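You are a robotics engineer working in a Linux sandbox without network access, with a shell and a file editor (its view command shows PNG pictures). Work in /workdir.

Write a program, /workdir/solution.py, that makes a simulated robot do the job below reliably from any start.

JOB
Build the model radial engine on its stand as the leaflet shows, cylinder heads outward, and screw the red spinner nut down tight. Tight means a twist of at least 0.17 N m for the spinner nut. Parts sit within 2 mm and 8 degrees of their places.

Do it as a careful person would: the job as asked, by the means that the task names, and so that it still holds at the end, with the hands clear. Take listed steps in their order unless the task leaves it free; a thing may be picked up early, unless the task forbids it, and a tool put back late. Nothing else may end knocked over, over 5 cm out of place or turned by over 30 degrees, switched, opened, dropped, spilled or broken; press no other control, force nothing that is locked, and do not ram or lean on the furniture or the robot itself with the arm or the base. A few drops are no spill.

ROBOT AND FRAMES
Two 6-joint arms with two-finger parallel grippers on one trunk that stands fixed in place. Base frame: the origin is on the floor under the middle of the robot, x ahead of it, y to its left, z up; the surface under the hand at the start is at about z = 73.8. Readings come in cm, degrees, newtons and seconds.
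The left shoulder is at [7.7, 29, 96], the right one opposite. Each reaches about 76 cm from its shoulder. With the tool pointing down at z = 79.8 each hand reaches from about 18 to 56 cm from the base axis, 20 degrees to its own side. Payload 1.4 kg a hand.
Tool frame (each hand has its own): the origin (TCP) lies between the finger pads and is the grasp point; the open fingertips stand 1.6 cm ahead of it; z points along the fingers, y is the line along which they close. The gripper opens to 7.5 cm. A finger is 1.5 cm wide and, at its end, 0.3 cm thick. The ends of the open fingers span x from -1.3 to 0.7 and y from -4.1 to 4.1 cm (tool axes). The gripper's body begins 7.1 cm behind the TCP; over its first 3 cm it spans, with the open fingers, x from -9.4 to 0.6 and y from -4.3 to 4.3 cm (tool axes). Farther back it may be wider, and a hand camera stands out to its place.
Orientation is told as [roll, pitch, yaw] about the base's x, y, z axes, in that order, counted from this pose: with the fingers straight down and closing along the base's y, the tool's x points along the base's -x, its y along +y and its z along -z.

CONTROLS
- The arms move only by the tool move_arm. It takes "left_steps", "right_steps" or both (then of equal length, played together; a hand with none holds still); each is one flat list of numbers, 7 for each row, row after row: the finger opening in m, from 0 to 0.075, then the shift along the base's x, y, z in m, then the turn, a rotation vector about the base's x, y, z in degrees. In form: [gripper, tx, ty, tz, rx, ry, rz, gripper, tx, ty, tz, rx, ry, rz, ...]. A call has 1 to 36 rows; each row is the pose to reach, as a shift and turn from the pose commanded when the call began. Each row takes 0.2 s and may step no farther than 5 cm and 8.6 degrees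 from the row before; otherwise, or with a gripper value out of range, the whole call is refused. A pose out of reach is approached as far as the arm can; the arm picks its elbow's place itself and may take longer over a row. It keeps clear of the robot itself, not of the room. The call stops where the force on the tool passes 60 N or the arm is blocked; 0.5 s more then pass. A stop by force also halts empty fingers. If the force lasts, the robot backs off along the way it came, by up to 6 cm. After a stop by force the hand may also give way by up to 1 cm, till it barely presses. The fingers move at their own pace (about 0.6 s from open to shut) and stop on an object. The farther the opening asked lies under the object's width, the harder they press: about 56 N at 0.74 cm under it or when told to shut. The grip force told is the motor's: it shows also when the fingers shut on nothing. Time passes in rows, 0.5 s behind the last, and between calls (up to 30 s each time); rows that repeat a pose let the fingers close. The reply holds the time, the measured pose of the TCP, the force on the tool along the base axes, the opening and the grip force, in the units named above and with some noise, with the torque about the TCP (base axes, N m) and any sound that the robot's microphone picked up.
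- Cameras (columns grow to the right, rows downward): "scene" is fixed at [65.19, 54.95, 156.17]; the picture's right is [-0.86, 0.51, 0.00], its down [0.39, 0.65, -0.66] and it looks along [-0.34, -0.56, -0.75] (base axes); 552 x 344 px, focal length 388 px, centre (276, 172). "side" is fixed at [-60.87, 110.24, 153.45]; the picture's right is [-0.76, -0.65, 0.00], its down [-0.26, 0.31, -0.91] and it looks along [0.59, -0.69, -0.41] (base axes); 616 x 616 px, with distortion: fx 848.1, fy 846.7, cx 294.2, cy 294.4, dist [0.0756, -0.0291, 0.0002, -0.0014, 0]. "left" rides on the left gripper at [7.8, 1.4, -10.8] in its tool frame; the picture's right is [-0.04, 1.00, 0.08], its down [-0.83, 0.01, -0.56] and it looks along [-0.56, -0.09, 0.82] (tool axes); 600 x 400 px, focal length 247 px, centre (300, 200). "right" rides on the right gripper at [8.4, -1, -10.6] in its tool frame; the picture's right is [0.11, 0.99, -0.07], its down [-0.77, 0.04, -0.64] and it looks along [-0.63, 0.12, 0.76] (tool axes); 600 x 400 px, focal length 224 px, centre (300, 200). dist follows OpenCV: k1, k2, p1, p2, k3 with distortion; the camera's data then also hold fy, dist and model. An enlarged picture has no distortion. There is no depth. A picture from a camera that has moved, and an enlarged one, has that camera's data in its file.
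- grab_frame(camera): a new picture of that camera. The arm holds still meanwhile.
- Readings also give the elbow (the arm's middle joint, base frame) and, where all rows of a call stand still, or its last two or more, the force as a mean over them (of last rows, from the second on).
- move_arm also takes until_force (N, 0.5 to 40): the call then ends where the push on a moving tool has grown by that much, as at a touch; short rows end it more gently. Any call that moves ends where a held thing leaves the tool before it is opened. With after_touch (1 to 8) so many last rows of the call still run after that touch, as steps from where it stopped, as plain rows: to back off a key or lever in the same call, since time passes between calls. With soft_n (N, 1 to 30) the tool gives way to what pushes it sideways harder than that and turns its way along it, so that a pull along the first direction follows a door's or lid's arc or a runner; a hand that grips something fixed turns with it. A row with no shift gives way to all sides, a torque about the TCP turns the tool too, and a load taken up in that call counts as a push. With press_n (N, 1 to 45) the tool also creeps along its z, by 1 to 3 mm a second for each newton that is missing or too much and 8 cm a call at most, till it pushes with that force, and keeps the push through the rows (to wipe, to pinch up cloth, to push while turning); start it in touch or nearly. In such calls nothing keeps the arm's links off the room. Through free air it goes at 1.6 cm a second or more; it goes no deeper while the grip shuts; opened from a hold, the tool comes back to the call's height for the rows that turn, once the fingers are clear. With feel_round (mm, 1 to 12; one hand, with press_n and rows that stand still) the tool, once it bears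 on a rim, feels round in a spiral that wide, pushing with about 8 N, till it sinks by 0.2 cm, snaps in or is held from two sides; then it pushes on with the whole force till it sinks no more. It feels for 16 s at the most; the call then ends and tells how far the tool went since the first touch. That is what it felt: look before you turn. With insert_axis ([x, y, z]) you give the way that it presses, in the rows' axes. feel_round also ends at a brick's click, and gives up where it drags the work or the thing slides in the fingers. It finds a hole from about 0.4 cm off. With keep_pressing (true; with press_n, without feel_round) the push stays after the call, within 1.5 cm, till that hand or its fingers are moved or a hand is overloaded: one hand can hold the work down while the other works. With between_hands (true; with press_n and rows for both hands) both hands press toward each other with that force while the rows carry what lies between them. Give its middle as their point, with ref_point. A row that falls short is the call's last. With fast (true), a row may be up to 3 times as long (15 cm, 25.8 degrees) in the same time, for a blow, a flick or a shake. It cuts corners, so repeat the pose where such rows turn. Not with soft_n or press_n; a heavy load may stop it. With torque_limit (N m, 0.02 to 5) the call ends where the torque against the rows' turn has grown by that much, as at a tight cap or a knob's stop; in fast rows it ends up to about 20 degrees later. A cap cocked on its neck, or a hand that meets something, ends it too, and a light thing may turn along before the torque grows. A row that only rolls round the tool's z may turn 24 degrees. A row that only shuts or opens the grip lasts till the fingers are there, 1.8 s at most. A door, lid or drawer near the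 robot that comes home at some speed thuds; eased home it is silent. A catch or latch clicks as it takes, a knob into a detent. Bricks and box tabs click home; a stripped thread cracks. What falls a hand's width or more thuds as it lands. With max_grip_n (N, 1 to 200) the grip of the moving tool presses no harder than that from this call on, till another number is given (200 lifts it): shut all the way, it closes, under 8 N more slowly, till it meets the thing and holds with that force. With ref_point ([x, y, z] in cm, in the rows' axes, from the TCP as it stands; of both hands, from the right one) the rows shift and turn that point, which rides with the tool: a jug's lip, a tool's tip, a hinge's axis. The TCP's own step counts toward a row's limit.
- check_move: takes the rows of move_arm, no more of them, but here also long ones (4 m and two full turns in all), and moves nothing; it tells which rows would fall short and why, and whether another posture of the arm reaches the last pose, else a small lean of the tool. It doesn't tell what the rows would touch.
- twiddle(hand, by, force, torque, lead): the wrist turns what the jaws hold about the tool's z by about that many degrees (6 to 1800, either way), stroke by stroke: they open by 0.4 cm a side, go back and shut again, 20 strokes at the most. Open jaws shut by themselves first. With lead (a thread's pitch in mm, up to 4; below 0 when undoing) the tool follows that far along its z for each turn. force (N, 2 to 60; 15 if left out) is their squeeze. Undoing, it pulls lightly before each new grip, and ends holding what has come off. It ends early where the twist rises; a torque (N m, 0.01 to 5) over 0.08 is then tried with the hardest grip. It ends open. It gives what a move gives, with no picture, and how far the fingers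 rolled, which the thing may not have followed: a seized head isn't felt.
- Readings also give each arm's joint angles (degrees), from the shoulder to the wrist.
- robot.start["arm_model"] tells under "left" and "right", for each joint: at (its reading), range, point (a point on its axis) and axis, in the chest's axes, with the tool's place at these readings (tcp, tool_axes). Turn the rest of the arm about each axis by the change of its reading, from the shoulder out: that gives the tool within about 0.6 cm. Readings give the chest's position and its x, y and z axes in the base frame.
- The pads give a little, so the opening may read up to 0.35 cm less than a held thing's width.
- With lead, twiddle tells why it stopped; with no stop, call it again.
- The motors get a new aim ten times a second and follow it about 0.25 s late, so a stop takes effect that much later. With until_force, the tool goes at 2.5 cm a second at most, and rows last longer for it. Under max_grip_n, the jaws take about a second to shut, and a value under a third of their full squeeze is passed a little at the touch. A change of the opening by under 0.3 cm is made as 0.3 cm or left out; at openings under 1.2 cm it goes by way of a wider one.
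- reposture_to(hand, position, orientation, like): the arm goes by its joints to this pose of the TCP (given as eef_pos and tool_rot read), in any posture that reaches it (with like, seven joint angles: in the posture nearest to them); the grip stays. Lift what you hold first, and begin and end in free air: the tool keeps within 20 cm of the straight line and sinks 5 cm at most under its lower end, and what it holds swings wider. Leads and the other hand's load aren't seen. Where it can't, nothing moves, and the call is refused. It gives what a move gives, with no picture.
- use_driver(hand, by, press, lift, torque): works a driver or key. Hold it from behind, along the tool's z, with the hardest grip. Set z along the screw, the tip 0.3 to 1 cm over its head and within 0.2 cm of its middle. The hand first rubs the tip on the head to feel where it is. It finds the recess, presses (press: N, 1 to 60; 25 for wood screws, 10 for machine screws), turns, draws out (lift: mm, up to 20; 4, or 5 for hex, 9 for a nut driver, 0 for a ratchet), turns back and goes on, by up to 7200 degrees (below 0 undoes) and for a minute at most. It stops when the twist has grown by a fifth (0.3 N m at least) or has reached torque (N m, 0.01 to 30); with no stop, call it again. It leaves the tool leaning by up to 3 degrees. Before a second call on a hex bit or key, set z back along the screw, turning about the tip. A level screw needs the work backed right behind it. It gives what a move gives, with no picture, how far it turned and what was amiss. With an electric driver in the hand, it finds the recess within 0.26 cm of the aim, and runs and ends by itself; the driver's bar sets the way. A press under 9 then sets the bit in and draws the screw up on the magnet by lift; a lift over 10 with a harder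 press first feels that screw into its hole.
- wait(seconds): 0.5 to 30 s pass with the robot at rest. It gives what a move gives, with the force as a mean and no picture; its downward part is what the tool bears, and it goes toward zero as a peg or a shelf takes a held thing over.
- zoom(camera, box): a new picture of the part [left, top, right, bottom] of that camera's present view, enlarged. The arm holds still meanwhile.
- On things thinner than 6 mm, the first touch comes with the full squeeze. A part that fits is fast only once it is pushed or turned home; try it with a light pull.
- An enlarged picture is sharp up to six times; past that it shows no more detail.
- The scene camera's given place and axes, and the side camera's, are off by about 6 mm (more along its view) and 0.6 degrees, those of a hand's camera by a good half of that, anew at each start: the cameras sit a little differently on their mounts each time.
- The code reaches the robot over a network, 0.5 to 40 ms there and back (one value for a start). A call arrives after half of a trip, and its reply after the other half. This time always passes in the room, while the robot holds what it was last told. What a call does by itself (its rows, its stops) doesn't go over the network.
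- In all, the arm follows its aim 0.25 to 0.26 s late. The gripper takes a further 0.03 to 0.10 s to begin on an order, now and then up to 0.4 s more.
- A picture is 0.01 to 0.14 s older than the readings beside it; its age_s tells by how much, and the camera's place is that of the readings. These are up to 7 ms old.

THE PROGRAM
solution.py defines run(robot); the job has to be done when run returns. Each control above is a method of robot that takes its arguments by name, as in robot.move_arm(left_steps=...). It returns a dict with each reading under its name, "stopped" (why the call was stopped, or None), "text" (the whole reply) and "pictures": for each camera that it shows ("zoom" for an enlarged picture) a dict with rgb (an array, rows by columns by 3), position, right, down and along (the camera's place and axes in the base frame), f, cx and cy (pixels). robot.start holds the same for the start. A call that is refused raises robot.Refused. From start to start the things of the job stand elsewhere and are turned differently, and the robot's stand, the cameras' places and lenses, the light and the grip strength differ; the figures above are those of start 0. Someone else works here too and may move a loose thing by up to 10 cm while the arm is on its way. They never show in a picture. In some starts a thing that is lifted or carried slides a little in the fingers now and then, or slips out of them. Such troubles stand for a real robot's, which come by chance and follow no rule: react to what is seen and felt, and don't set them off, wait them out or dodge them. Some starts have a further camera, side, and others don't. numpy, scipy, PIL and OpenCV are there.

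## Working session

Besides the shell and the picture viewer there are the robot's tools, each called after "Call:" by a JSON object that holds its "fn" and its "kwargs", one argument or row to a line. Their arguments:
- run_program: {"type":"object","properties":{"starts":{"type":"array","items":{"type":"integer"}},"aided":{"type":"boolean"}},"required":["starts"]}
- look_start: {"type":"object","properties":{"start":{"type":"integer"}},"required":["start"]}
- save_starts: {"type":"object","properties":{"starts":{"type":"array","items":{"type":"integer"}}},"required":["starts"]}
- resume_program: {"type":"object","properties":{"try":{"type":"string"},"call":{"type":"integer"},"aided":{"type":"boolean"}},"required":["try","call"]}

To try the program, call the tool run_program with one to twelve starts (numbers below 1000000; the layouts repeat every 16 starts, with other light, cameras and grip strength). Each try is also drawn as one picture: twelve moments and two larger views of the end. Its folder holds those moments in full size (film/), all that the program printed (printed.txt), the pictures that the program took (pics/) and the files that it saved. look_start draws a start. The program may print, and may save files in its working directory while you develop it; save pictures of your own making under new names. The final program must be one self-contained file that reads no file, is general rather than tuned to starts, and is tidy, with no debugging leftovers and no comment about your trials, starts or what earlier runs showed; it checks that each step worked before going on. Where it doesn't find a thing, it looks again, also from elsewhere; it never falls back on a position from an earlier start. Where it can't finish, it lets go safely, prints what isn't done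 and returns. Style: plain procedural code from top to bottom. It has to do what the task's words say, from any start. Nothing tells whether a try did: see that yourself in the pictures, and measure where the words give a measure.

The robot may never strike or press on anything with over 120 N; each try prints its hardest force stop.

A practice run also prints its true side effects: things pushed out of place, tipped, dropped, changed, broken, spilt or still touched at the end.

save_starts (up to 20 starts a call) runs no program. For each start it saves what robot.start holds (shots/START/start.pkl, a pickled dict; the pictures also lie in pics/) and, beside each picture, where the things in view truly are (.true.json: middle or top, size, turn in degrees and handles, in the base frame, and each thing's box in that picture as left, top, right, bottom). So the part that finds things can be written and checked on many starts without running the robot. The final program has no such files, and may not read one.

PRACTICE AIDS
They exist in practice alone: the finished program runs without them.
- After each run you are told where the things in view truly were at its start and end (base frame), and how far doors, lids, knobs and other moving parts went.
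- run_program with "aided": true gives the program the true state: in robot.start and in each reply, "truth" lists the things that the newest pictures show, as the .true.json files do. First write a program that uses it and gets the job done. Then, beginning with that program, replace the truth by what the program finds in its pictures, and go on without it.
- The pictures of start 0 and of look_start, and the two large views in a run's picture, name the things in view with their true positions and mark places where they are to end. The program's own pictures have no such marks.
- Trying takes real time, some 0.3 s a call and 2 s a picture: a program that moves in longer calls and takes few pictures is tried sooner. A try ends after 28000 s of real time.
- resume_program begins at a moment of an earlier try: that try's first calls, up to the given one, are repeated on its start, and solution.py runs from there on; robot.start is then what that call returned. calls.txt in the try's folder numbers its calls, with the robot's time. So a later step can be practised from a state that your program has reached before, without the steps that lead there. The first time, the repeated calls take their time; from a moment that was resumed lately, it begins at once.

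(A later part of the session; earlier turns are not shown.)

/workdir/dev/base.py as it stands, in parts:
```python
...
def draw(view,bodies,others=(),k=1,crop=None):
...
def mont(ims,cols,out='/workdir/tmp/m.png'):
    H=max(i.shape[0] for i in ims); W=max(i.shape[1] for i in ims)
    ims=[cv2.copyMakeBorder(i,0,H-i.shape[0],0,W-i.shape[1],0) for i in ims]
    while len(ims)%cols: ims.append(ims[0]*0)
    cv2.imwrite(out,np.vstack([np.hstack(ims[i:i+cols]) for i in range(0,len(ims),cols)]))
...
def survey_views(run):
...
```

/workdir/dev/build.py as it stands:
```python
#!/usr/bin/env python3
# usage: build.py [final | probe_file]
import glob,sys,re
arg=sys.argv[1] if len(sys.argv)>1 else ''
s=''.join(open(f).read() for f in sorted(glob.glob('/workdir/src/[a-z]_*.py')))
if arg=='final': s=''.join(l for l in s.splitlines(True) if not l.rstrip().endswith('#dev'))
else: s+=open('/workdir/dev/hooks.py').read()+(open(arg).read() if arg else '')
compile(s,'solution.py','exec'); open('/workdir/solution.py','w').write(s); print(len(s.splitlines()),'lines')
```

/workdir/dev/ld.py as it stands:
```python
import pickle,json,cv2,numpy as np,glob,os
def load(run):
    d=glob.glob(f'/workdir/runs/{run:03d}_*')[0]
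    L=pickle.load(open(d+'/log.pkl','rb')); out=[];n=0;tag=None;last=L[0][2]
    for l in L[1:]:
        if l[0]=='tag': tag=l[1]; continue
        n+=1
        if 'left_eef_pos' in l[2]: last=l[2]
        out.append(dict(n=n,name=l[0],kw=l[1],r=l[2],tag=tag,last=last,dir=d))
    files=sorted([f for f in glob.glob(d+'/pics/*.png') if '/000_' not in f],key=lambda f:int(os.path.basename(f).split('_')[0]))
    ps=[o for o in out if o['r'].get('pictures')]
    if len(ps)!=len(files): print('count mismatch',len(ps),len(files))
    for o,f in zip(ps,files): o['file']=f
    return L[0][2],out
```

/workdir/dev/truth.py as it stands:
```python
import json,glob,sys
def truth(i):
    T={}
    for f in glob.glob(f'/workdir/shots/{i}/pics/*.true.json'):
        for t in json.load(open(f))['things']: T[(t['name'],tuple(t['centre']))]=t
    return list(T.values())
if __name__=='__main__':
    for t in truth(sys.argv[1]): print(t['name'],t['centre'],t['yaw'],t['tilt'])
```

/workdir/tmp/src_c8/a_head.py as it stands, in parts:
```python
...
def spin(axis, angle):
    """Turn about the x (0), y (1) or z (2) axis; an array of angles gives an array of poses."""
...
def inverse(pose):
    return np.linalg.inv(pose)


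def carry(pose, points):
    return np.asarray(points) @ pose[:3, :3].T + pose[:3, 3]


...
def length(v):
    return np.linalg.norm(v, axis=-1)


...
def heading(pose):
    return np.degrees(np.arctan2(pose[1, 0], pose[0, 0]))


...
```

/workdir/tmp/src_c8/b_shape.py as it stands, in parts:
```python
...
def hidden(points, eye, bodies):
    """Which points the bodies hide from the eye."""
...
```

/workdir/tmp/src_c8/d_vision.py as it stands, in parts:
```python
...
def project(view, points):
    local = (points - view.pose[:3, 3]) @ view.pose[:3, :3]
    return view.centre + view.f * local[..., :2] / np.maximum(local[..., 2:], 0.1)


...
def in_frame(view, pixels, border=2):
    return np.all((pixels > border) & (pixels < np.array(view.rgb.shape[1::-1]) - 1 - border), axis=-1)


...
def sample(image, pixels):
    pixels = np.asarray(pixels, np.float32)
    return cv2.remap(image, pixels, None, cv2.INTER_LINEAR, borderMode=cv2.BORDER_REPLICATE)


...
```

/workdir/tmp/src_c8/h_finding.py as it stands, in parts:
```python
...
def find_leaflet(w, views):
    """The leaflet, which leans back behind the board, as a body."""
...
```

```bash
cd /workdir && sed -n 1470,1915p solution.py
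```

```text
def cheapest_route(costs, extra, lying, goal):
    """The legs (from, grasp, to) of the cheapest way to a goal, given the cost of each grasp at each place."""
    reached, steps, best, route = np.where(lying, extra, np.inf), [], np.inf, None
    for _ in range(4):
        taking = reached[:, None] + costs
        putting = taking.min(0) + costs
        steps.append((taking.argmin(0), putting.argmin(1)))
        reached = np.where(lying, np.inf, putting.min(1) + extra + 3)
        end = np.where(goal, reached, np.inf).argmin()
        if goal[end] and reached[end] < best:
            best, route = reached[end], []
            for origins, grasps in steps[::-1]:
                route.insert(0, (origins[grasps[end]], grasps[end], end))
                end = route[0][0]
        reached[goal] = np.inf
        if reached.min() + 3 > best:
            break
    return route


def plan_leg(w, parts, askew=False, leeway=0.0, aside=False):
    """The next leg on the best way to bring one of these like parts to its seat, directly or by way of the board,
    or only aside."""
    kind = parts[0].kind
    spares = spare_places(w, parts, askew)
    if aside:
        goals, spares = [place for place in spares if length(place.pose[:3, 3] - parts[0].pose[:3, 3]) > 10], []
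    else:
        goals = seats_for(w, kind)
    places = [lying_place(w, part) for part in parts] + goals + spares
    role = np.repeat(("lying", "goal", "spare"), (len(parts), len(goals), len(spares)))
    extra = np.array([place.cost for place in places])
    grasps = grasps_for(w, HOLDS[kind.name])
    tools = spin(2, np.arange(0, 360, kind.period or 15))[:, None] @ np.array([grasp.tool for grasp in grasps])
    choices = list(product(w.arms.values(), grasps))
    costs = np.array([np.hstack([reach_cost(w, arm, place.pose @ tools, place) for arm in w.arms.values()])
                      for place in places])
    costs += [grasp.cost for _, grasp in choices]
    if kind.name == "spinner nut" and not aside:
        costs[len(parts)] += 25 / np.maximum(np.isfinite(costs[len(parts)]).sum(0), 1)
    least, checked = costs.min(1), set()
    while (route := cheapest_route(least, extra, role == "lying", role == "goal")) and len(checked) < 8000:
        ends = [(place, costs[place, :, choice].argmin(), choice)
                for start, choice, end in route for place in (start, end)]
        if checked.issuperset(ends):
            (start, start_turn, choice), (end, end_turn, _) = ends[:2]
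            arm, grasp = choices[choice]
            return Record(arm=arm, grasp=grasp, part=places[start].part, place=places[end], aside=aside,
                          take=places[start].pose @ tools[start_turn, choice % len(grasps)],
                          put=places[end].pose @ tools[end_turn, choice % len(grasps)])
        for place, turn, choice in sorted(set(ends) - checked):
            checked.add((place, turn, choice))
            arm, grasp = choices[choice]
            tool = places[place].pose @ tools[turn, choice % len(grasps)]
            cost = crowding_cost(w, arm, kind, grasp, tool, places[place], leeway)
            costs[place, turn, choice] += cost
            least[place, choice] = costs[place, :, choice].min()
            if cost > 1:
                break
    return None


def next_leg(w, kind):
    """What to move next to get a part of this kind seated: one that fell on the stand first, a neighbour at worst."""
    parts = [part for part in w.loose if part.kind is kind]
    parts = [part for part in parts if on_stand(w, part.pose[:3, 3])] or parts
    if not parts:
        return None
    leg = plan_leg(w, parts) or plan_leg(w, parts, askew=True) or plan_leg(w, parts, askew=True, leeway=0.3)
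    for other in sorted(w.loose, key=lambda other: distances(parts[0].pose[None, :3, 3], as_bodies([other]), 50)[0]):
        if not leg and other is not parts[0] and distances(parts[0].pose[None, :3, 3], as_bodies([other]), 9)[0] < 7:
            leg = plan_leg(w, [other], aside=True)
    return leg


def replan(w, leg, seat_allowed):
    """Settles where the held part goes, now that it is known how it really sits in the fingers."""
    arm, kind = leg.arm, leg.part.kind
    leg.grasp.tool = inverse(leg.part.in_hand)
    turns = spin(2, np.arange(0, 360, kind.period or 7.5))
    for places in ([leg.place], seats_for(w, kind), *[spare_places(w, [leg.part], askew) for askew in (False, True)]):
        options, best = [], np.inf
        for place in places:
            if seat_allowed or not place.seat:
                tools = place.pose @ turns @ leg.grasp.tool
                costs = reach_cost(w, arm, tools, place, 1.5) + length(offset(leg.put, tools)[:, 3:]) / 30
                options += [(cost + place.cost, tool, place) for cost, tool in zip(costs, tools)]
        for cost, tool, place in sorted(options, key=lambda option: option[0])[:400]:
            if cost < best and (cost := cost + crowding_cost(w, arm, kind, leg.grasp, tool, place, 0.3)) < best:
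                best, leg.put, leg.place = cost, tool, place
        if best < np.inf:
            if kind.name == "spinner nut" and leg.place.seat:
                leg.put = [*stroke_for(w, arm, leg.place.pose, leg.grasp), leg.put][0]
            return True
    return False


# ---------------------------------------------------------------- close looks

def look_at(w, arm, kind, pose, margin):
    return close_up(w, arm, carry(pose, kind.shape.hull.middle), kind.shape.hull.radius + margin)


def see_lying(w, arm, part):
    """Measures a loose part from where the hand is; tells whether it still lies there, and forgets it if not."""
    kind, others, middle = part.kind, obstacles(w, part)[1:], carry(part.pose, part.kind.shape.hull.middle)
    view, poses = look_at(w, arm, kind, part.pose, 1.5), [part.pose]
    if not on_stand(w, middle):
        turns = turns_on_table(w, kind, kind.rests if lean(part.pose) > 30 else kind.rests[:1], middle)
        poses.append(match(w, [view], kind, turns, middle, others).pose)
    starts = [levelled(view, kind.shape, search(view, kind.shape, [pose], 1.0, others)[0][1], pose[2, 3])
              for pose in poses if pose is not None]
    result = best_of(measure(view, kind, pose, stiffness((1, 1, 0.2), 5), others, 0.1) for pose in starts)
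    if result.support < LIKELY:
        forget(w, part)
        w.refuted.append(part)
        return False
    part.pose = alike(kind, upright(result.pose) if lean(result.pose) < 5 else result.pose, part.pose)
    return True


def see_held(w, arm):
    """Measures how a part sits in the fingers, in which it may have slid or turned; returns the picture."""
    part, kind, others = arm.held, arm.held.kind, [(w.engine, w.stand)]
    pose = arm.tool @ part.in_hand
    view = look_at(w, arm, kind, pose, 1)
    if outline(view, kind.shape, pose, others)[3].sum() < 0.6 * outline(view, kind.shape, pose)[3].sum():
        return view
    belief = stiffness((0.3, 0.06, 0.3), (3, 6, 2), arm.tool)
    results = [measure(view, kind, pose, belief, others, 0.12)]
    if part.support and not close_to(pose, alike(kind, results[0].pose, pose), 0.12, 2):
        unmoved = measure(view, kind, pose, 100 * belief, others, 0.02)
        results = [unmoved] if unmoved.support > results[0].support - 0.03 else results
    if results[0].support < (part.support or 1) - 0.05:
        turned, line = arm.tool @ spin(1, np.arange(-40, 41, 4)) @ part.in_hand, unit(pose[:3, 3] - view.pose[:3, 3])
        starts = search(view, kind.shape, np.vstack([raised(turned, k * line) for k in (-0.5, 0, 0.5, 1)]), 1.2, others)
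        found = [measure(view, kind, start, belief, others, 0.1) for _, start in starts[:4]]
        results += [result for result in found if result.support > results[0].support + 0.03]
    result = best_of(results)
    seen = inverse(arm.tool) @ alike(kind, result.pose, pose)
    if result.support > FAINT:
        part.in_hand, part.support = seen, result.support
    return view


def see_seat(w, arm, view, seat, part_body):
    """Where a seat on the engine is, as seen from this posture of the arm; None where the engine doesn't show."""
    views = [view, close_up(w, arm, carry(w.stand, (0, 0, CASE_TOP)), PLATE_RADIUS)]
    result = fit(views, w.engine, w.stand, stiffness(0.3, 0.5), [part_body], 0.25)
    if result.support < SURE:
        starts = search(views[1], w.engine, w.stand @ spin(2, np.arange(-16, 17, 2)), 2, [part_body], 0.12)[:3]
        result = best_of([result] + [fit(views, w.engine, pose, stiffness(0.5, (0.5, 0.5, 2)), [part_body], 0.3)
                                     for _, pose in starts])
    shown = result.support > (FAINT if close_to(result.pose, w.stand, 0.6, 3) else LIKELY)
    w.in_doubt |= not (shown and close_to(result.pose, w.stand, 1.1, 5))
    return result.pose @ inverse(w.stand) @ seat if shown else None


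def sits(view, kind, pose, seat, short=0.0, aside=0.2):
    """Whether a measured pose is that of the seat, or up to short above it; along the line of sight the measure is
    less sure."""
    miss = offset(seat, alike(kind, pose, seat))
    miss[2] -= np.clip(miss[2], -0.15, short)
    line = unit(carry(pose, kind.shape.hull.middle) - view.pose[:3, 3])
    along = miss[:3] @ line
    return abs(along) < 0.4 and length(miss[:3] - along * line) < aside and length(miss[3:]) < 6


def inspect(w, arm, part, goal):
    """Whether a part that was let go sits in its seat, as seen from where the hand is or else from better places.
    A part that lies beside its seat counts as loose again."""
    kind, others, results = part.kind, [(w.engine, w.stand)], []
    part.pose, w.astray = goal, part
    w.loose.append(part)
    for hand, bearing in ((arm.hand, None), (arm.hand, -10), (OTHER[arm.hand], -50), (arm.hand, -70)):
        arm = w.arms[hand]
        if bearing and not (make_way(w, arm) and aim_camera(w, arm, goal[:3, 3], 22, bearing * SIDE[hand], 25)):
            continue
        view = look_at(w, arm, kind, goal, 1.5)
        if (seat := see_seat(w, arm, view, goal, (kind.shape, goal))) is None:
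            continue
        result = best_of(measure(view, kind, pose, stiffness(0.3, 4), others, 0.1)
                         for pose in (seat, search(view, kind.shape, [seat], 1.2, others)[0][1]))
        if result.support > LIKELY and result.seen > 150:
            result.pose = goal @ inverse(seat) @ result.pose
            results.append(result)
            if sits(view, kind, fused(kind, results), goal, aside=0.35 if kind.name == "ignition ring" else 0.2):
                part.pose = levelled(view, kind.shape, result.pose, goal[2, 3])
                forget(w, part)
                return True
    if len(results) > 1:
        part.pose, part.unseated = fused(kind, results), True
    else:
        forget(w, part)
    return False


# ---------------------------------------------------------------- taking parts up and putting them down

def still_holds(w, arm):
    if arm.held and not arm.aim_known:
        set_fingers(w, arm, 0)
    if arm.held and arm.gap < 0.45 * arm.held.width:
        w.astray, arm.held.pose, arm.held = arm.held, arm.tool, None
    return arm.held is not None


def has_slid(leg):
    return not close_to(inverse(leg.grasp.tool), leg.part.in_hand, 0.35, 4)


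def let_go(w, arm, opening, height=0.0):
    set_fingers(w, arm, opening)
    arm.held = None
    slide(w, arm, raised(arm.tool, max(height, HOVER) * way_out(arm.tool)))


def forget(w, part):
    w.loose = [other for other in w.loose if other is not part]


def build_in(w, part, pose):
    """Makes a seated part a piece of the engine's shape."""
    part.pose = pose
    w.built.append(part)
    piece = moved(part.kind.shape, inverse(w.stand) @ pose)
    if part.kind.name == "propeller":  # its blades may turn
        piece.edges = piece.edges[length(piece.edges[:, :2]) < 1.5 * w.scale]
    w.engine = joined(w.engine, piece)
    if all_there(w, w.loose):
        w.astray = None


def pick(w, leg):
    """Looks at the part from above, grips it and lifts it; tells whether it is in the hand."""
    arm, part, grasp = leg.arm, leg.part, leg.grasp
    arm.opening, hold = grasp.opening, inverse(part.pose) @ leg.take
    make_way(w, arm)
    if not travel(w, arm, raised(leg.take, max(HOVER, lying_place(w, part).above) * way_out(leg.take))):
        arm.failed.append(leg.take)
        return False
    if not see_lying(w, arm, part):
        arm.failed.append(leg.take)
        return False
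    tool, place = part.pose @ hold, lying_place(w, part)
    if (not close_to(leg.take, tool, 2, 20) or reach_cost(w, arm, tool, place, 0.8) == np.inf
            or crowding_cost(w, arm, part.kind, grasp, tool, place, 0.35) == np.inf):
        return False
    leg.take = tool
    if home_in(w, arm, raised(tool, (place.above - 1) * way_out(tool))) and home_in(w, arm, tool):
        set_fingers(w, arm, 0)
    if not -0.6 < arm.gap - grasp.width < 0.25:
        let_go(w, arm, grasp.opening, place.above)
        arm.failed.append(tool)
        see_lying(w, arm, part)
        return False
    forget(w, part)
    arm.held, part.width, part.support = part, grasp.width, None
    part.in_hand = inverse(arm.tool) @ tool @ inverse(grasp.tool)
    part.in_hand[1, 3] = inverse(grasp.tool)[1, 3]
    slide(w, arm, raised(tool, (0, 0, place.above)))
    if still_holds(w, arm):
        see_held(w, arm)
    return still_holds(w, arm)


def bring(w, leg, seat_allowed):
    """Carries the held part to just above where it goes."""
    arm = leg.arm
    for _ in range(6):
        if not still_holds(w, arm) or not replan(w, leg, seat_allowed):
            return False
        arrived = travel(w, arm, raised(leg.put, (0, 0, leg.place.above + 1.2)))
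        if not still_holds(w, arm):
            return False
        leg.view = see_held(w, arm)
        if not arrived:
            arm.failed.append(leg.put)
        elif not has_slid(leg):
            return True
    return False


def insert(w, leg):
    """Lines the held part up with its seat and lowers it; where it lands beside the seat, lifts it and tries anew."""
    arm, part, place, shape = leg.arm, leg.part, leg.place, leg.part.kind.shape
    goal = leg.put @ inverse(leg.grasp.tool)
    stages = np.unique(np.maximum(place.rim - np.array([1.7, 3.7, np.inf]), place.short - 0.35))[::-1]
    aside, scatter = np.zeros(3), np.random.default_rng(len(arm.failed))
    seat = see_seat(w, arm, leg.view, goal, (shape, arm.tool @ part.in_hand))
    for attempt in range(8):
        if seat is None or has_slid(leg):
            break
        tool = seat @ inverse(part.in_hand)
        start = np.clip(arm.tool[2, 3] - tool[2, 3] + 0.4, place.rim + 0.6, place.above + 0.8)
        wide = 0.4 * seat[:2, 0] * (part.kind.name == "cylinder" and start > place.rim + 1)  # of the crankcase's edge
        steps = (*wide, start), (*wide, min(start, place.rim + 1.2)), (0, 0, place.rim + 0.45)
        push(w, arm, [raised(tool, step) for step in steps], 0.8)
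        if not still_holds(w, arm):
            break
        renew_aim(w, arm)
        seat = see_seat(w, arm, see_held(w, arm), goal, (shape, arm.tool @ part.in_hand))
        if seat is None or has_slid(leg):
            break
        tool = shift(aside) @ seat @ inverse(part.in_hand)
        if arm.tool[2, 3] - tool[2, 3] > place.rim + 1.3:
            continue
        push(w, arm, [raised(tool, (0, 0, height)) for height in (place.rim + 0.3, stages[0])], 0.3)
        for reached, height in zip(stages, stages[1:]):
            if still_holds(w, arm) and arm.tool[2, 3] - tool[2, 3] < reached + 1.1:
                push(w, arm, [raised(tool, (0, 0, height))], 0.8)
        if not still_holds(w, arm):
            break
        view = see_held(w, arm)
        seat = leg.seat = see_seat(w, arm, view, goal, (shape, arm.tool @ part.in_hand))
        if seat is not None and sits(view, part.kind, arm.tool @ part.in_hand, seat, place.short):
            return True
        if seat is not None:
            miss = offset(seat, arm.tool @ part.in_hand)[:3]
            aside = np.clip(0.7 * aside - 0.4 * miss + scatter.normal(0, 0.02 * attempt, 3), -0.3, 0.3)
    if not arm.held:
        set_fingers(w, arm, leg.grasp.opening)
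    push(w, arm, [raised(arm.tool, (0, 0, leg.put[2, 3] + place.above + 1.2 - arm.tool[2, 3]))], 1.0)
    return False


def set_down(w, leg):
    """Lowers the held part onto the board and leaves it there."""
    arm, part = leg.arm, leg.part
    part.pose = leg.put @ inverse(leg.grasp.tool)
    push(w, arm, [shift(0, 0, height) @ part.pose @ inverse(part.in_hand) for height in (1, -0.2)], 0.7)
    let_go(w, arm, leg.grasp.opening, leg.place.above)
    w.loose.append(part)


def put(w, leg):
    """Seats the held part, or sets it down on the board where that is the plan or the seat can't be had."""
    arm, part, kind = leg.arm, leg.part, leg.part.kind
    for seat_allowed in (not leg.aside, not leg.aside, False):
        if not bring(w, leg, seat_allowed):
            break
        if not leg.place.seat:
            return set_down(w, leg)
        if insert(w, leg):
            if kind.name == "spinner nut":
                start_nut(w, leg)
            let_go(w, arm, leg.grasp.opening, leg.place.above + 1)
            return finish(w, arm, part, leg.put @ inverse(leg.grasp.tool))
        arm.failed.append(leg.put)
    if still_holds(w, arm):
        leg.put, leg.grasp.tool = leg.take, inverse(part.in_hand)
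        if travel(w, arm, raised(leg.put, (0, 0, LIFT))):
            set_down(w, leg)
        else:
            lay_down(w, arm)


def finish(w, arm, part, goal):
    """Counts a part as built in once it is seen to sit in its seat or, the nut, is screwed tight."""
    if part.kind.name == "spinner nut":
        done = screw_down(w, arm, part, goal)
    else:
        done = inspect(w, arm, part, goal) and (part.kind.name != "ignition ring" or centre_ring(w, arm, part, goal))
    if done:
        build_in(w, part, goal)


def lay_down(w, arm):
    """Lowers what the hand holds straight down until it touches, and lets go of it there."""
    if still_holds(w, arm):
        w.astray, pose = arm.held, arm.tool @ arm.held.in_hand
        w.astray.pose = resting(arm.held.kind.shape, pose, floor_at(w, pose[:3, 3]))
        path = straight(arm, arm.tool, w.astray.pose @ inverse(arm.held.in_hand))[0]
        play(w, arm, leading(arm, path, 0.5), until_force=8)
        let_go(w, arm, arm.gap + PLAY)


# ---------------------------------------------------------------- centring the ignition ring

RING_RADIUS, RING_WALL, NUDGE_OPENING = 4.0, 0.95, 1.4
RING_NUDGES = [((0, side * 5.55, 1.05), 0.6, 0, [0], [0], STEEP, 0) for side in (1, -1)]


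def see_ring(w, arm, part, goal):
    """Measures the ring where it lies on the crankcase; returns its seat as seen from here, None if it doesn't show."""
    view = look_at(w, arm, part.kind, goal, 1)
    if (seat := see_seat(w, arm, view, goal, (part.kind.shape, part.pose))) is None:
        return None
    result = measure(view, part.kind, seat, stiffness((0.3, 0.3, 0.03), (0.3, 0.3, 4)), [(w.engine, w.stand)], 0.15)
    if result.support < LIKELY:
        return None
    part.pose = goal @ inverse(seat) @ result.pose
    return seat


def nudge_for(w, nearer, part, goal):
    """An arm and a pose of its tool in which the back of a finger stands beside the ring, where that juts out."""
    beside = np.array([grasp.tool for grasp in grasps_for(w, RING_NUDGES)])
    tools = np.vstack(goal @ spin(2, np.arange(0, 360, 10))[:, None] @ beside)
    astray = angle_between(tools[:, :2, 3] - goal[:2, 3], part.pose[:2, 3] - goal[:2, 3])
    options = [(cost + 3 * (arm is not nearer), arm, tool) for arm in w.arms.values()
               for cost, tool in zip(reach_cost(w, arm, tools, Record(above=0, part=part)) + (astray / 12) ** 2, tools)]
    for cost, arm, tool in sorted(options, key=lambda option: option[0]):
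        if cost < 60 and clearance(arm, joints_for(arm, tool)[0], 2 * NUDGE_OPENING, obstacles(w, part))[0] > 0.1:
            return arm, tool
    return nearer, None


def nudge_ring(w, arm, part, goal):
    """Opens the fingers beside the ring, wider each time, until the back of one has pushed it to the middle."""
    outward, beyond = unit(arm.tool[:2, 3] - goal[:2, 3]), None
    for _ in range(5):
        seat, juts = see_ring(w, arm, part, goal), outward @ (part.pose[:2, 3] - goal[:2, 3])
        if seat is None or juts < 0.06:
            break
        _, *pair = gripper_bodies(inverse(seat) @ arm.tool, arm.gap)
        fingers = np.vstack([carry(pose, FINGER_SKIN) for _, pose in pair])
        apart = length(fingers[fingers[:, 2] < RING_WALL * w.scale, :2]).min(initial=np.inf) - RING_RADIUS * w.scale
        if apart > 1.2:
            break
        beyond = -0.22 if beyond is None else beyond + 0.55 * juts
        set_fingers(w, arm, arm.gap + 2 * (apart + beyond))
        set_fingers(w, arm, NUDGE_OPENING)


def centre_ring(w, arm, part, goal):
    """The ring has more play round the brass gear than it may be off. Centres it; tells whether that worked."""
    w.loose.append(part)
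    for attempt in range(5):
        if length(part.pose[:2, 3] - goal[:2, 3]) < 0.1 + 0.007 * attempt:
            forget(w, part)
            return True
        arm, tool = nudge_for(w, arm, part, goal)
        if tool is None:
            break
        arm.opening = NUDGE_OPENING
        if make_way(w, arm) and travel(w, arm, raised(tool, (0, 0, 2))):
            if (seat := see_ring(w, arm, part, goal)) is not None:
                beside = seat @ inverse(goal) @ tool
                if home_in(w, arm, raised(beside, (0, 0, 1.2))) and home_in(w, arm, beside):
                    nudge_ring(w, arm, part, goal)
                slide(w, arm, raised(beside, (0, 0, LIFT)))
        arm.failed.append(tool)
    return False
```

```bash
cd /workdir && python3 dev/build.py >/dev/null; cat dev/base.py; ls -d runs/02[4-8]_* | wc -l; df -h /workdir | tail -1
```

```text
import glob,sys,os
sys.path.insert(0,'/workdir/dev')
for _f in sorted(glob.glob('/workdir/src/[a-y]_*.py')): exec(compile(open(_f).read(),_f,'exec'))
from ld import load
from truth import truth
import json,pickle,time
np.set_printoptions(precision=3,suppress=True,linewidth=170)
def getview(f):
    if isinstance(f,tuple): f=glob.glob(f'/workdir/runs/{f[0]:03d}_*/pics/{f[1]:03d}_*.png')[0]
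    d=json.load(open(f[:-3]+'json')); d['rgb']=cv2.imread(f)[:,:,::-1]
    v=as_view(d); v.name=os.path.basename(f)[:-4]; return v
def draw(view,bodies,others=(),k=1,crop=None):
    im=(255*(view.rgb[:,:,::-1]/255.)**.75).astype('uint8'); im=cv2.resize(im,None,fx=k,fy=k,interpolation=cv2.INTER_CUBIC)
    allp=[]
    for i,(shape,pose) in enumerate(bodies):
        _,P,D,W=outline(view,shape,pose,list(others)+[b for j,b in enumerate(bodies) if j!=i],4/k)
        px=((project(view,P)+.5)*k-.5).round().astype(int); allp.append(px)
        im[px[:,1],px[:,0]]=[(0,255,0),(255,255,0),(255,0,255),(0,255,255)][i%4]
    if crop and len(allp[0]):
        lo,hi=allp[0].min(0),allp[0].max(0); c=(lo+hi)/2
        im=cv2.getRectSubPix(im,crop,(int(c[0])+.5,int(c[1])+.5))
    cv2.putText(im,getattr(view,'name',''),(3,12),0,0.4,(0,255,255),1)
    return im
def mont(ims,cols,out='/workdir/tmp/m.png'):
    H=max(i.shape[0] for i in ims); W=max(i.shape[1] for i in ims)
    ims=[cv2.copyMakeBorder(i,0,H-i.shape[0],0,W-i.shape[1],0) for i in ims]
    while len(ims)%cols: ims.append(ims[0]*0)
    cv2.imwrite(out,np.vstack([np.hstack(ims[i:i+cols]) for i in range(0,len(ims),cols)]))
def fitparams(build,par,free,obs,spreads=(6,4,3,2,1.5,1,1,.8,.8),sig=.1):
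    """obs: list of Record(views,pose,belief,expected,others)"""
    par=dict(par); par0=dict(par)
    for spread in spreads:
        sh=build(**par); D=[]
        for k in free:
            for e in (1e-5,-1e-5):
                E=build(**{**par,k:par[k]+e}).edges
                if len(E)==len(sh.edges): break
            D.append((E[:,:3]-sh.edges[:,:3])/e)
        D=np.array(D); nf=len(free); N=nf+6*len(obs); sets=[]
        for i,o in enumerate(obs):
            for v in o.views:
                idx,P,dirs,w=outline(v,sh,o.pose,o.others)
                if len(P)<5: continue
                px,nr=across(v,P,dirs); r=pixel_rates(v,P,px,nr)
                J=np.c_[np.einsum('kij,ij->ik',D[:,idx]@o.pose[:3,:3].T,r),r,np.radians(np.cross(P-o.pose[:3,3],r))]
                sets.append((np.r_[0:nf,nf+6*i:nf+6*i+6],J,w,*edge_peaks(v,px,nr,.7 if spread<2.5 else 1.5,3*spread+1)))
        x=np.zeros(N)
        for it in range(8):
            A=np.zeros((N,N)); b=np.zeros(N); A[:nf,:nf]=np.eye(nf)/sig**2; b[:nf]=[(par0[k]-par[k])/sig**2 for k in free]
            for i,o in enumerate(obs):
                s=slice(nf+6*i,nf+6*i+6); A[s,s]+=o.belief; b[s]+=o.belief@offset(o.pose,o.expected)
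            for ix,J,w,pl,st in sets:
                vo=st*np.exp(-.5*((pl-(J@x[ix])[:,None])/spread)**2); t=vo.sum(1)+1e-9; tr=w*t/(t+.3)/(4*spread**2)
                A[np.ix_(ix,ix)]+=J.T@(J*tr[:,None]); b[ix]+=J.T@(tr*(vo*pl).sum(1)/t)
            x=np.linalg.solve(A,b)
        for j,k in enumerate(free): par[k]+=x[j]
        for i,o in enumerate(obs): o.pose=nudged(o.pose,x[nf+6*i:nf+6*i+6])
    sd=np.sqrt(np.diag(np.linalg.inv(A)))
    print(','.join(f'{k}={par[k]:.3f}' for k in par)); print('sd',' '.join(f'{k}:{s:.3f}' for k,s in zip(free,sd) if s>.01))
    return par
def rd(r,h):
    T=shift(r[h+'_eef_pos']); T[:3,:3]=Rotation.from_euler('xyz',r[h+'_tool_rot'],degrees=True).as_matrix(); return T@POINT_DOWN
def rect(v,T,xr,yr,k,step=1):
    """rectify onto the xy plane of T"""
    X,Y=np.meshgrid(np.arange(xr[0],xr[1],1/k),np.arange(yr[0],yr[1],1/k))
    im=sample(np.ascontiguousarray(v.rgb[:,:,::-1]),project(v,carry(T,np.dstack([X,Y,0*X])))); im=(255*(im/255.)**.55).astype('uint8')
    for x in np.arange(np.ceil(xr[0]),xr[1],step):
        for y in np.arange(np.ceil(yr[0]),yr[1],step): cv2.circle(im,(int((x-xr[0])*k),int((y-yr[0])*k)),2 if x==0 or y==0 else 1,(0,255,0) if x%5 and y%5 else (0,0,255),-1)
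    cv2.putText(im,v.name,(3,12),0,0.4,(0,255,255),1)
    return im
def note(*a): print(*[round(float(x), 2) if isinstance(x, (float, np.floating)) else x for x in a])
def dump(*a): pass
def undump(run,name): return pickle.load(open(glob.glob(f'/workdir/runs/{run:03d}_*/{name}.pkl')[0],'rb'))
def old_survey(i):
    d=pickle.load(open(glob.glob(f'/workdir/runs/01[01]_start{i}/survey.pkl')[0],'rb'))
    for v in d['views']+[d['leaf']]:
        if v.rgb.shape[0]>400: v.rgb=np.ascontiguousarray(stitched([stitched(np.vsplit(c,2)).swapaxes(0,1) for c in np.hsplit(v.rgb,3)]).swapaxes(0,1))
    d['pan']=[v for v in d['views'] if v.rgb.shape[0]>400]; return d
SV=[0,3,4,5,9,10,11,14]
def runviews(rundir):
    out={}
    with open(f'/workdir/runs/{rundir}/views.pkl','rb') as f:
        while True:
            try: n,pose,fl,c,hand,tool,gap,rdg=pickle.load(f)
            except EOFError: break
            out[n]=Record(n=n,name=str(n),pose=pose,f=fl,centre=c,hand=hand,tool=tool,gap=gap,readings=rdg,own=gripper_bodies(tool,gap),wide=False)
    return out
def withpic(rundir,v):
    fs=sorted(glob.glob(f'/workdir/runs/{rundir}/pics/*zoom*.png'),key=lambda f:int(os.path.basename(f).split('_')[0]))
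    v.rgb=np.ascontiguousarray(cv2.imread(fs[v.n-1])[:,:,::-1]); return v
def loadw(path):
    w=pickle.load(open('/workdir/runs/'+path+'.pkl','rb')); resize_kit(w,w.scale)
    for p in w.loose+w.built: p.kind=w.kinds[p.kind.name]
    for a in w.arms.values(): a.aim_known=True
    w.furniture=[w.furniture[0],(w.stand_shape,w.stand),w.leaflet]
    w.engine=joined(w.stand_shape,*[moved(p.kind.shape,inverse(w.stand)@p.pose) for p in w.built]); return w
def panos(rundir,first,count):
    V=runviews(rundir); out=[]
    for k in range(count):
        tiles=[[withpic(rundir,V[first+6*k+3*r+c]) for c in range(3)] for r in range(2)]
        columns=[stitched([t.rgb for t in col]).swapaxes(0,1) for col in zip(*tiles)]
        tiles[0][0].rgb,tiles[0][0].wide=np.ascontiguousarray(stitched(columns).swapaxes(0,1)),True
        out.append(tiles[0][0])
    return out
def survey_views(run):
    cp=min(int(os.path.basename(f)[1:-4]) for f in glob.glob(f'/workdir/runs/{run}/w*.pkl')); w=loadw(f'{run}/w{cp}'); V=runviews(run); out=[]; n=1
    while n<54:
        if np.allclose(V[n].pose,V[n+1].pose): out+=panos(run,n,1); n+=6
        else: n+=1
    for v in out:
        tool=tool_at(v.hand,v.readings+misreading(w.arms[v.hand].errors,v.readings)); v.pose,v.own=tool@w.arms[v.hand].mount,gripper_bodies(tool,OPEN)
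    return w,out
39
/dev/vda        252G   19G   64G  23% /
```

```bash
cd /workdir && cat > tmp/leaf.py <<'E'
exec(open('/workdir/dev/base.py').read())
ims=[];names=[]
for d in sorted(glob.glob('runs/02[4-8]_*')):
    run=os.path.basename(d)
    try: w,V=survey_views(run)
    except Exception as e: print(run,e); continue
    shape,pose=w.leaflet; size=np.ptp(shape.hull.corners[:,1])/42.6
    Y,Z=np.meshgrid(np.linspace(21.3,-21.3,640),np.linspace(30.7,.4,456))
    P=carry(pose@spin(1,30),size*np.dstack([0*Y,Y,Z]))
    best=None
    for v in V:
        px=project(v,P); c=P[::16,::16].reshape(-1,3)
        sh=np.mean(in_frame(v,project(v,c))&~hidden(c,v.pose[:3,3],v.own))
        area=cv2.contourArea(np.float32([px[0,0],px[0,-1],px[-1,-1],px[-1,0]]))
        s=sh**12*area
        if best is None or s>best[0]: best=(s,sh,sample(v.rgb,px))
    im=best[2].astype(np.float32); im=np.clip(im*235/np.percentile(im,85,(0,1)),0,255).astype(np.uint8)
    ims.append(im[:,:,::-1].copy()); names.append(run)
ref=cv2.cvtColor(np.median(ims,0).astype(np.uint8),6).astype(np.float32)
al=[]
for im in ims:
    H=np.eye(3,dtype=np.float32)
    try: _,H=cv2.findTransformECC(ref,cv2.cvtColor(im,6).astype(np.float32),H,cv2.MOTION_HOMOGRAPHY,(3,60,1e-5),None,9)
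    except Exception as e: pass
    al.append(cv2.warpPerspective(im,H,(640,456),flags=cv2.WARP_INVERSE_MAP|1,borderMode=1))
med=np.median(al,0); cv2.imwrite('tmp/leafmed.png',cv2.resize(np.mean(al,0).astype('uint8'),None,fx=1.7,fy=1.7,interpolation=cv2.INTER_CUBIC))
res=[]
for n,im in zip(names,al):
    A=np.c_[im.reshape(-1,3)/255.,(im.reshape(-1,3)/255.)**2,np.ones(640*456)]; f=(A@np.linalg.lstsq(A,med.reshape(-1,3),rcond=None)[0]).reshape(med.shape)
    dd=cv2.blur(length(cv2.GaussianBlur(f-med,(0,0),2.5)),(25,25))[20:-20,20:-20]
    res.append((round(float(dd.max())),n,np.unravel_index(dd.argmax(),dd.shape)))
print([(a,b[4:]) for a,b,c in sorted(res)[::-1]])
order=np.argsort([-r[0] for r in res])[:4]; mont([al[i] for i in order],2)
E
python3 tmp/leaf.py
```

```text
[(303, 'start3'), (298, 'start108'), (298, 'start32'), (293, 'start5'), (290, 'start96'), (285, 'start60'), (282, 'start57'), (281, 'start57'), (280, 'start84'), (280, 'start13'), (278, 'start77'), (277, 'start110'), (274, 'start111'), (266, 'start52'), (262, 'start69'), (260, 'start11'), (259, 'start11'), (258, 'start11'), (238, 'start14'), (228, 'start98'), (221, 'start47'), (217, 'start49'), (214, 'start49'), (209, 'start30'), (209, 'start6'), (207, 'start2'), (206, 'start30'), (203, 'start17'), (196, 'start104'), (195, 'start103'), (191, 'start58'), (191, 'start24'), (191, 'start24'), (189, 'start23'), (187, 'start70'), (183, 'start106'), (167, 'start15'), (166, 'start28'), (156, 'start67')]
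```

View /workdir/tmp/m.png

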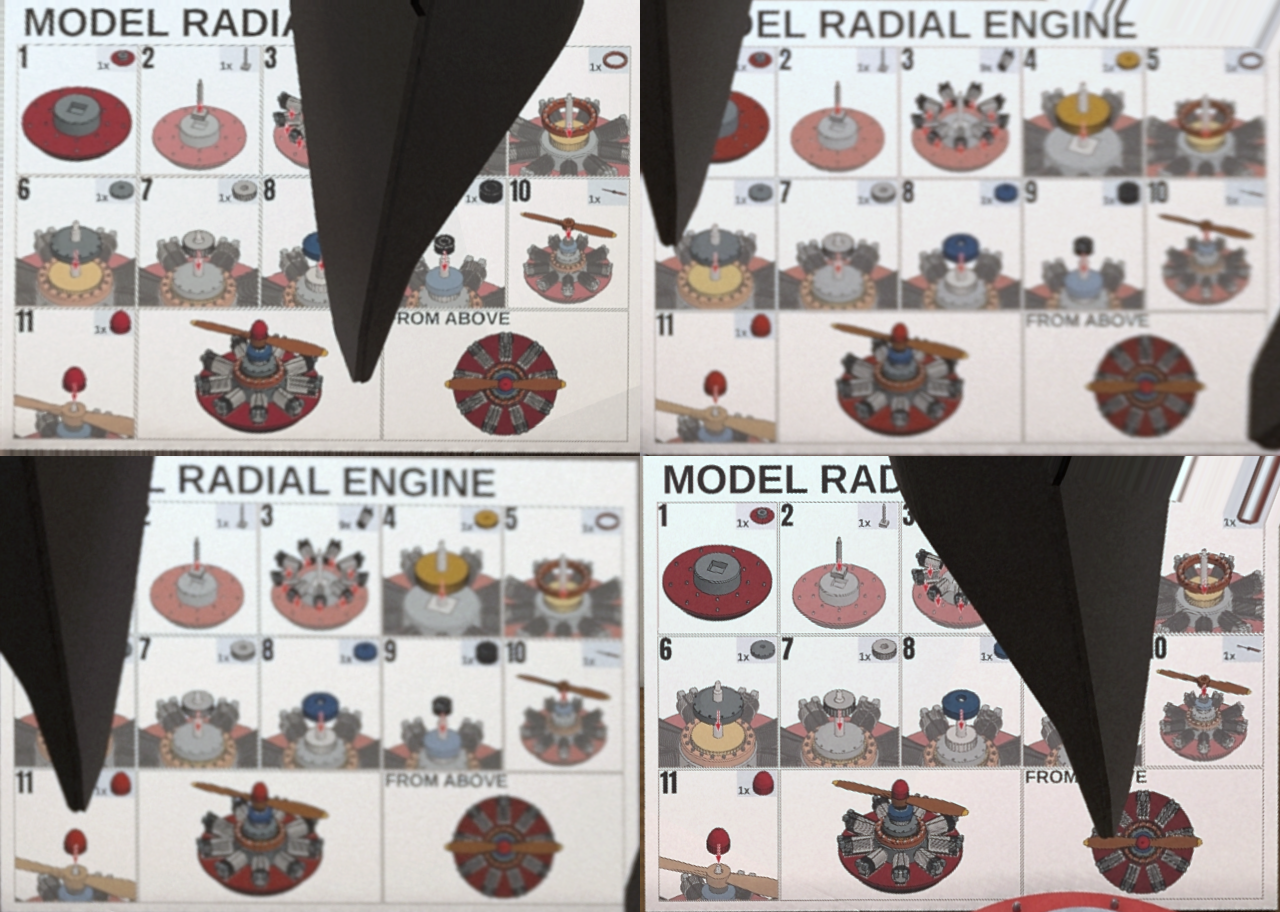

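```bash
cd /workdir && cat >> tmp/leaf.py <<'E'
res=[]
for n,im in zip(names,al):
    ok=~ndimage.binary_dilation(ndimage.binary_opening(im.max(2)<75,np.ones((5,5)))&(med.max(2)>120),np.ones((31,31)))
    A=np.c_[im.reshape(-1,3)/255.,(im.reshape(-1,3)/255.)**2,np.ones(640*456)]; f=(A@np.linalg.lstsq(A[ok.ravel()],med.reshape(-1,3)[ok.ravel()],rcond=None)[0]).reshape(med.shape)
    dd=cv2.blur(length(cv2.GaussianBlur(f-med,(0,0),2.5))*ok,(25,25))[50:305,20:-20]
    res.append((round(float(dd.max())),n[4:],round(float(ok.mean()),2)))
print(sorted(res)[::-1])
order=np.argsort([-r[0] for r in res]); mont([cv2.resize(al[i][45:310],None,fx=.5,fy=.5,interpolation=cv2.INTER_AREA) for i in order[:24]],4)
E
python3 tmp/leaf.py | tail -1
```

```text
[(254, 'start60', 0.84), (251, 'start32', 0.9), (249, 'start111', 0.74), (246, 'start96', 0.88), (246, 'start5', 0.74), (246, 'start108', 0.81), (244, 'start3', 0.74), (242, 'start13', 0.83), (242, 'start110', 0.91), (241, 'start57', 0.76), (240, 'start57', 0.74), (238, 'start14', 0.9), (237, 'start77', 0.85), (235, 'start84', 0.8), (230, 'start2', 0.87), (220, 'start11', 0.87), (216, 'start47', 0.69), (205, 'start11', 0.87), (202, 'start24', 0.71), (201, 'start24', 0.72), (200, 'start6', 0.84), (181, 'start70', 0.84), (181, 'start11', 0.87), (172, 'start15', 0.8), (169, 'start104', 0.76), (160, 'start52', 0.78), (134, 'start69', 0.88), (120, 'start17', 0.85), (107, 'start30', 0.86), (103, 'start30', 0.87), (91, 'start28', 0.65), (78, 'start49', 0.84), (63, 'start49', 0.85), (53, 'start23', 0.81), (52, 'start58', 0.81), (52, 'start106', 0.79), (41, 'start98', 0.88), (39, 'start103', 0.82), (29, 'start67', 0.69)]
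```

View /workdir/tmp/m.png

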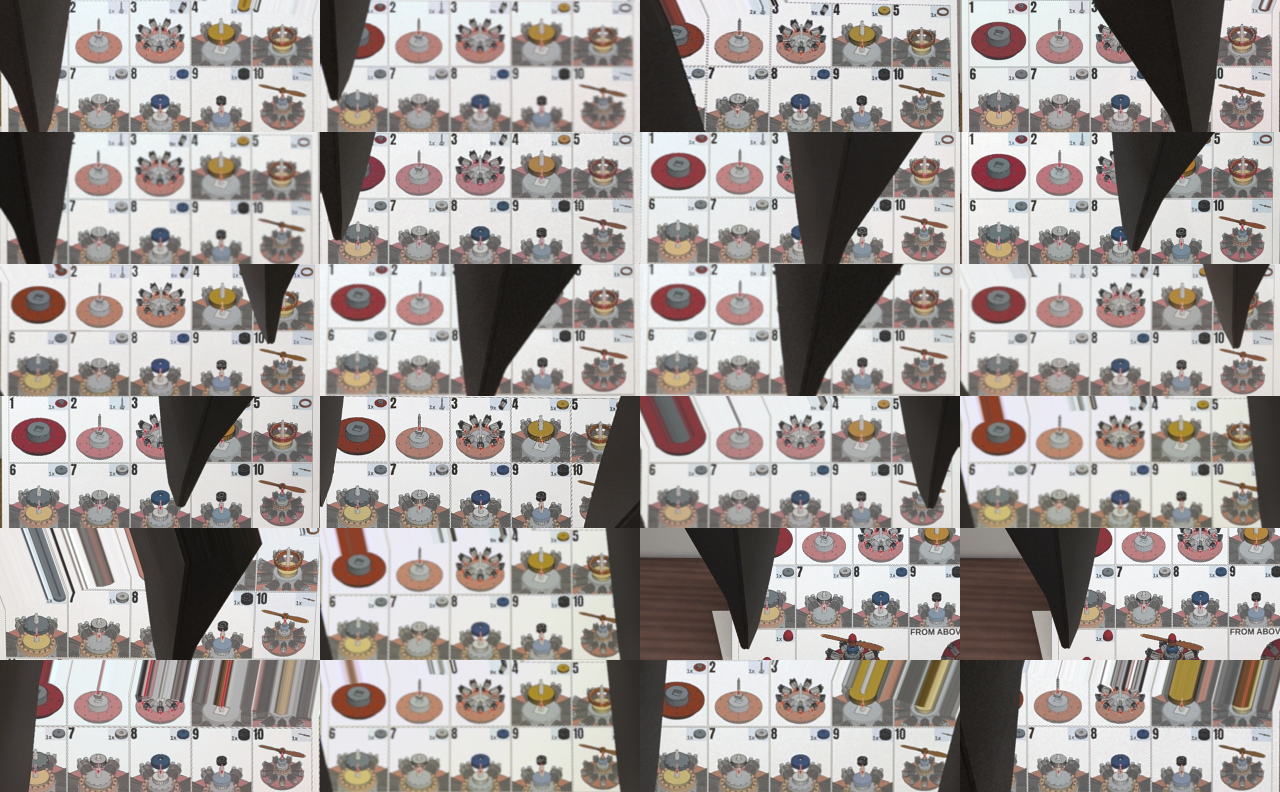

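```bash
cd /workdir && cat > tmp/leaf2.py <<'E'
exec(open('/workdir/dev/base.py').read())
for run in [os.path.basename(d) for d in glob.glob('runs/02[4-8]_start24')][-1:]+['028_start104']:
    w,V=survey_views(run); old=w.leaflet
    new=find_leaflet(w,V)
    for L in (old,new): print(run,(inverse(w.board)@L[1])[:3,3],heading(inverse(w.board)@L[1]),np.ptp(L[0].hull.corners[:,1])/42.6,w.edges, w.scale)
    if '24'==run[-2:]: mont([cv2.resize(draw(Record(rgb=cv2.resize(v.rgb,None,fx=1/3,fy=1/3,interpolation=cv2.INTER_AREA),pose=v.pose,f=v.f/3,centre=v.centre/3,own=v.own),[new,old]),None,fx=1,fy=1) for v in V],2)
E
python3 tmp/leaf2.py
```

```text
leaflet 0.89 0.89 [19.719  6.66  -0.915]
025_start24 [13.347 20.642 -0.128] -0.6728445319397741 0.94 [np.float64(-18.00000000000004), np.float64(13.599999999999852), np.float64(-36.59999999999978), np.float64(42.600000000001344)] 1.006351750864816
025_start24 [19.719  6.66  -0.915] 1.4676156802828146 1.0 [np.float64(-18.00000000000004), np.float64(13.599999999999852), np.float64(-36.59999999999978), np.float64(42.600000000001344)] 1.006351750864816
leaflet 0.65 0.67 [15.169  6.619 -1.686]
028_start104 [15.169  6.619 -1.686] -3.7985131287940455 0.9799999999999999 [np.float64(-18.00000000000004), np.float64(13.599999999999852), np.float64(-36.59999999999978), np.float64(42.600000000001344)] 1.008137941638554
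028_start104 [15.169  6.619 -1.686] -3.7985131287940455 0.9799999999999999 [np.float64(-18.00000000000004), np.float64(13.599999999999852), np.float64(-36.59999999999978), np.float64(42.600000000001344)] 1.008137941638554
```

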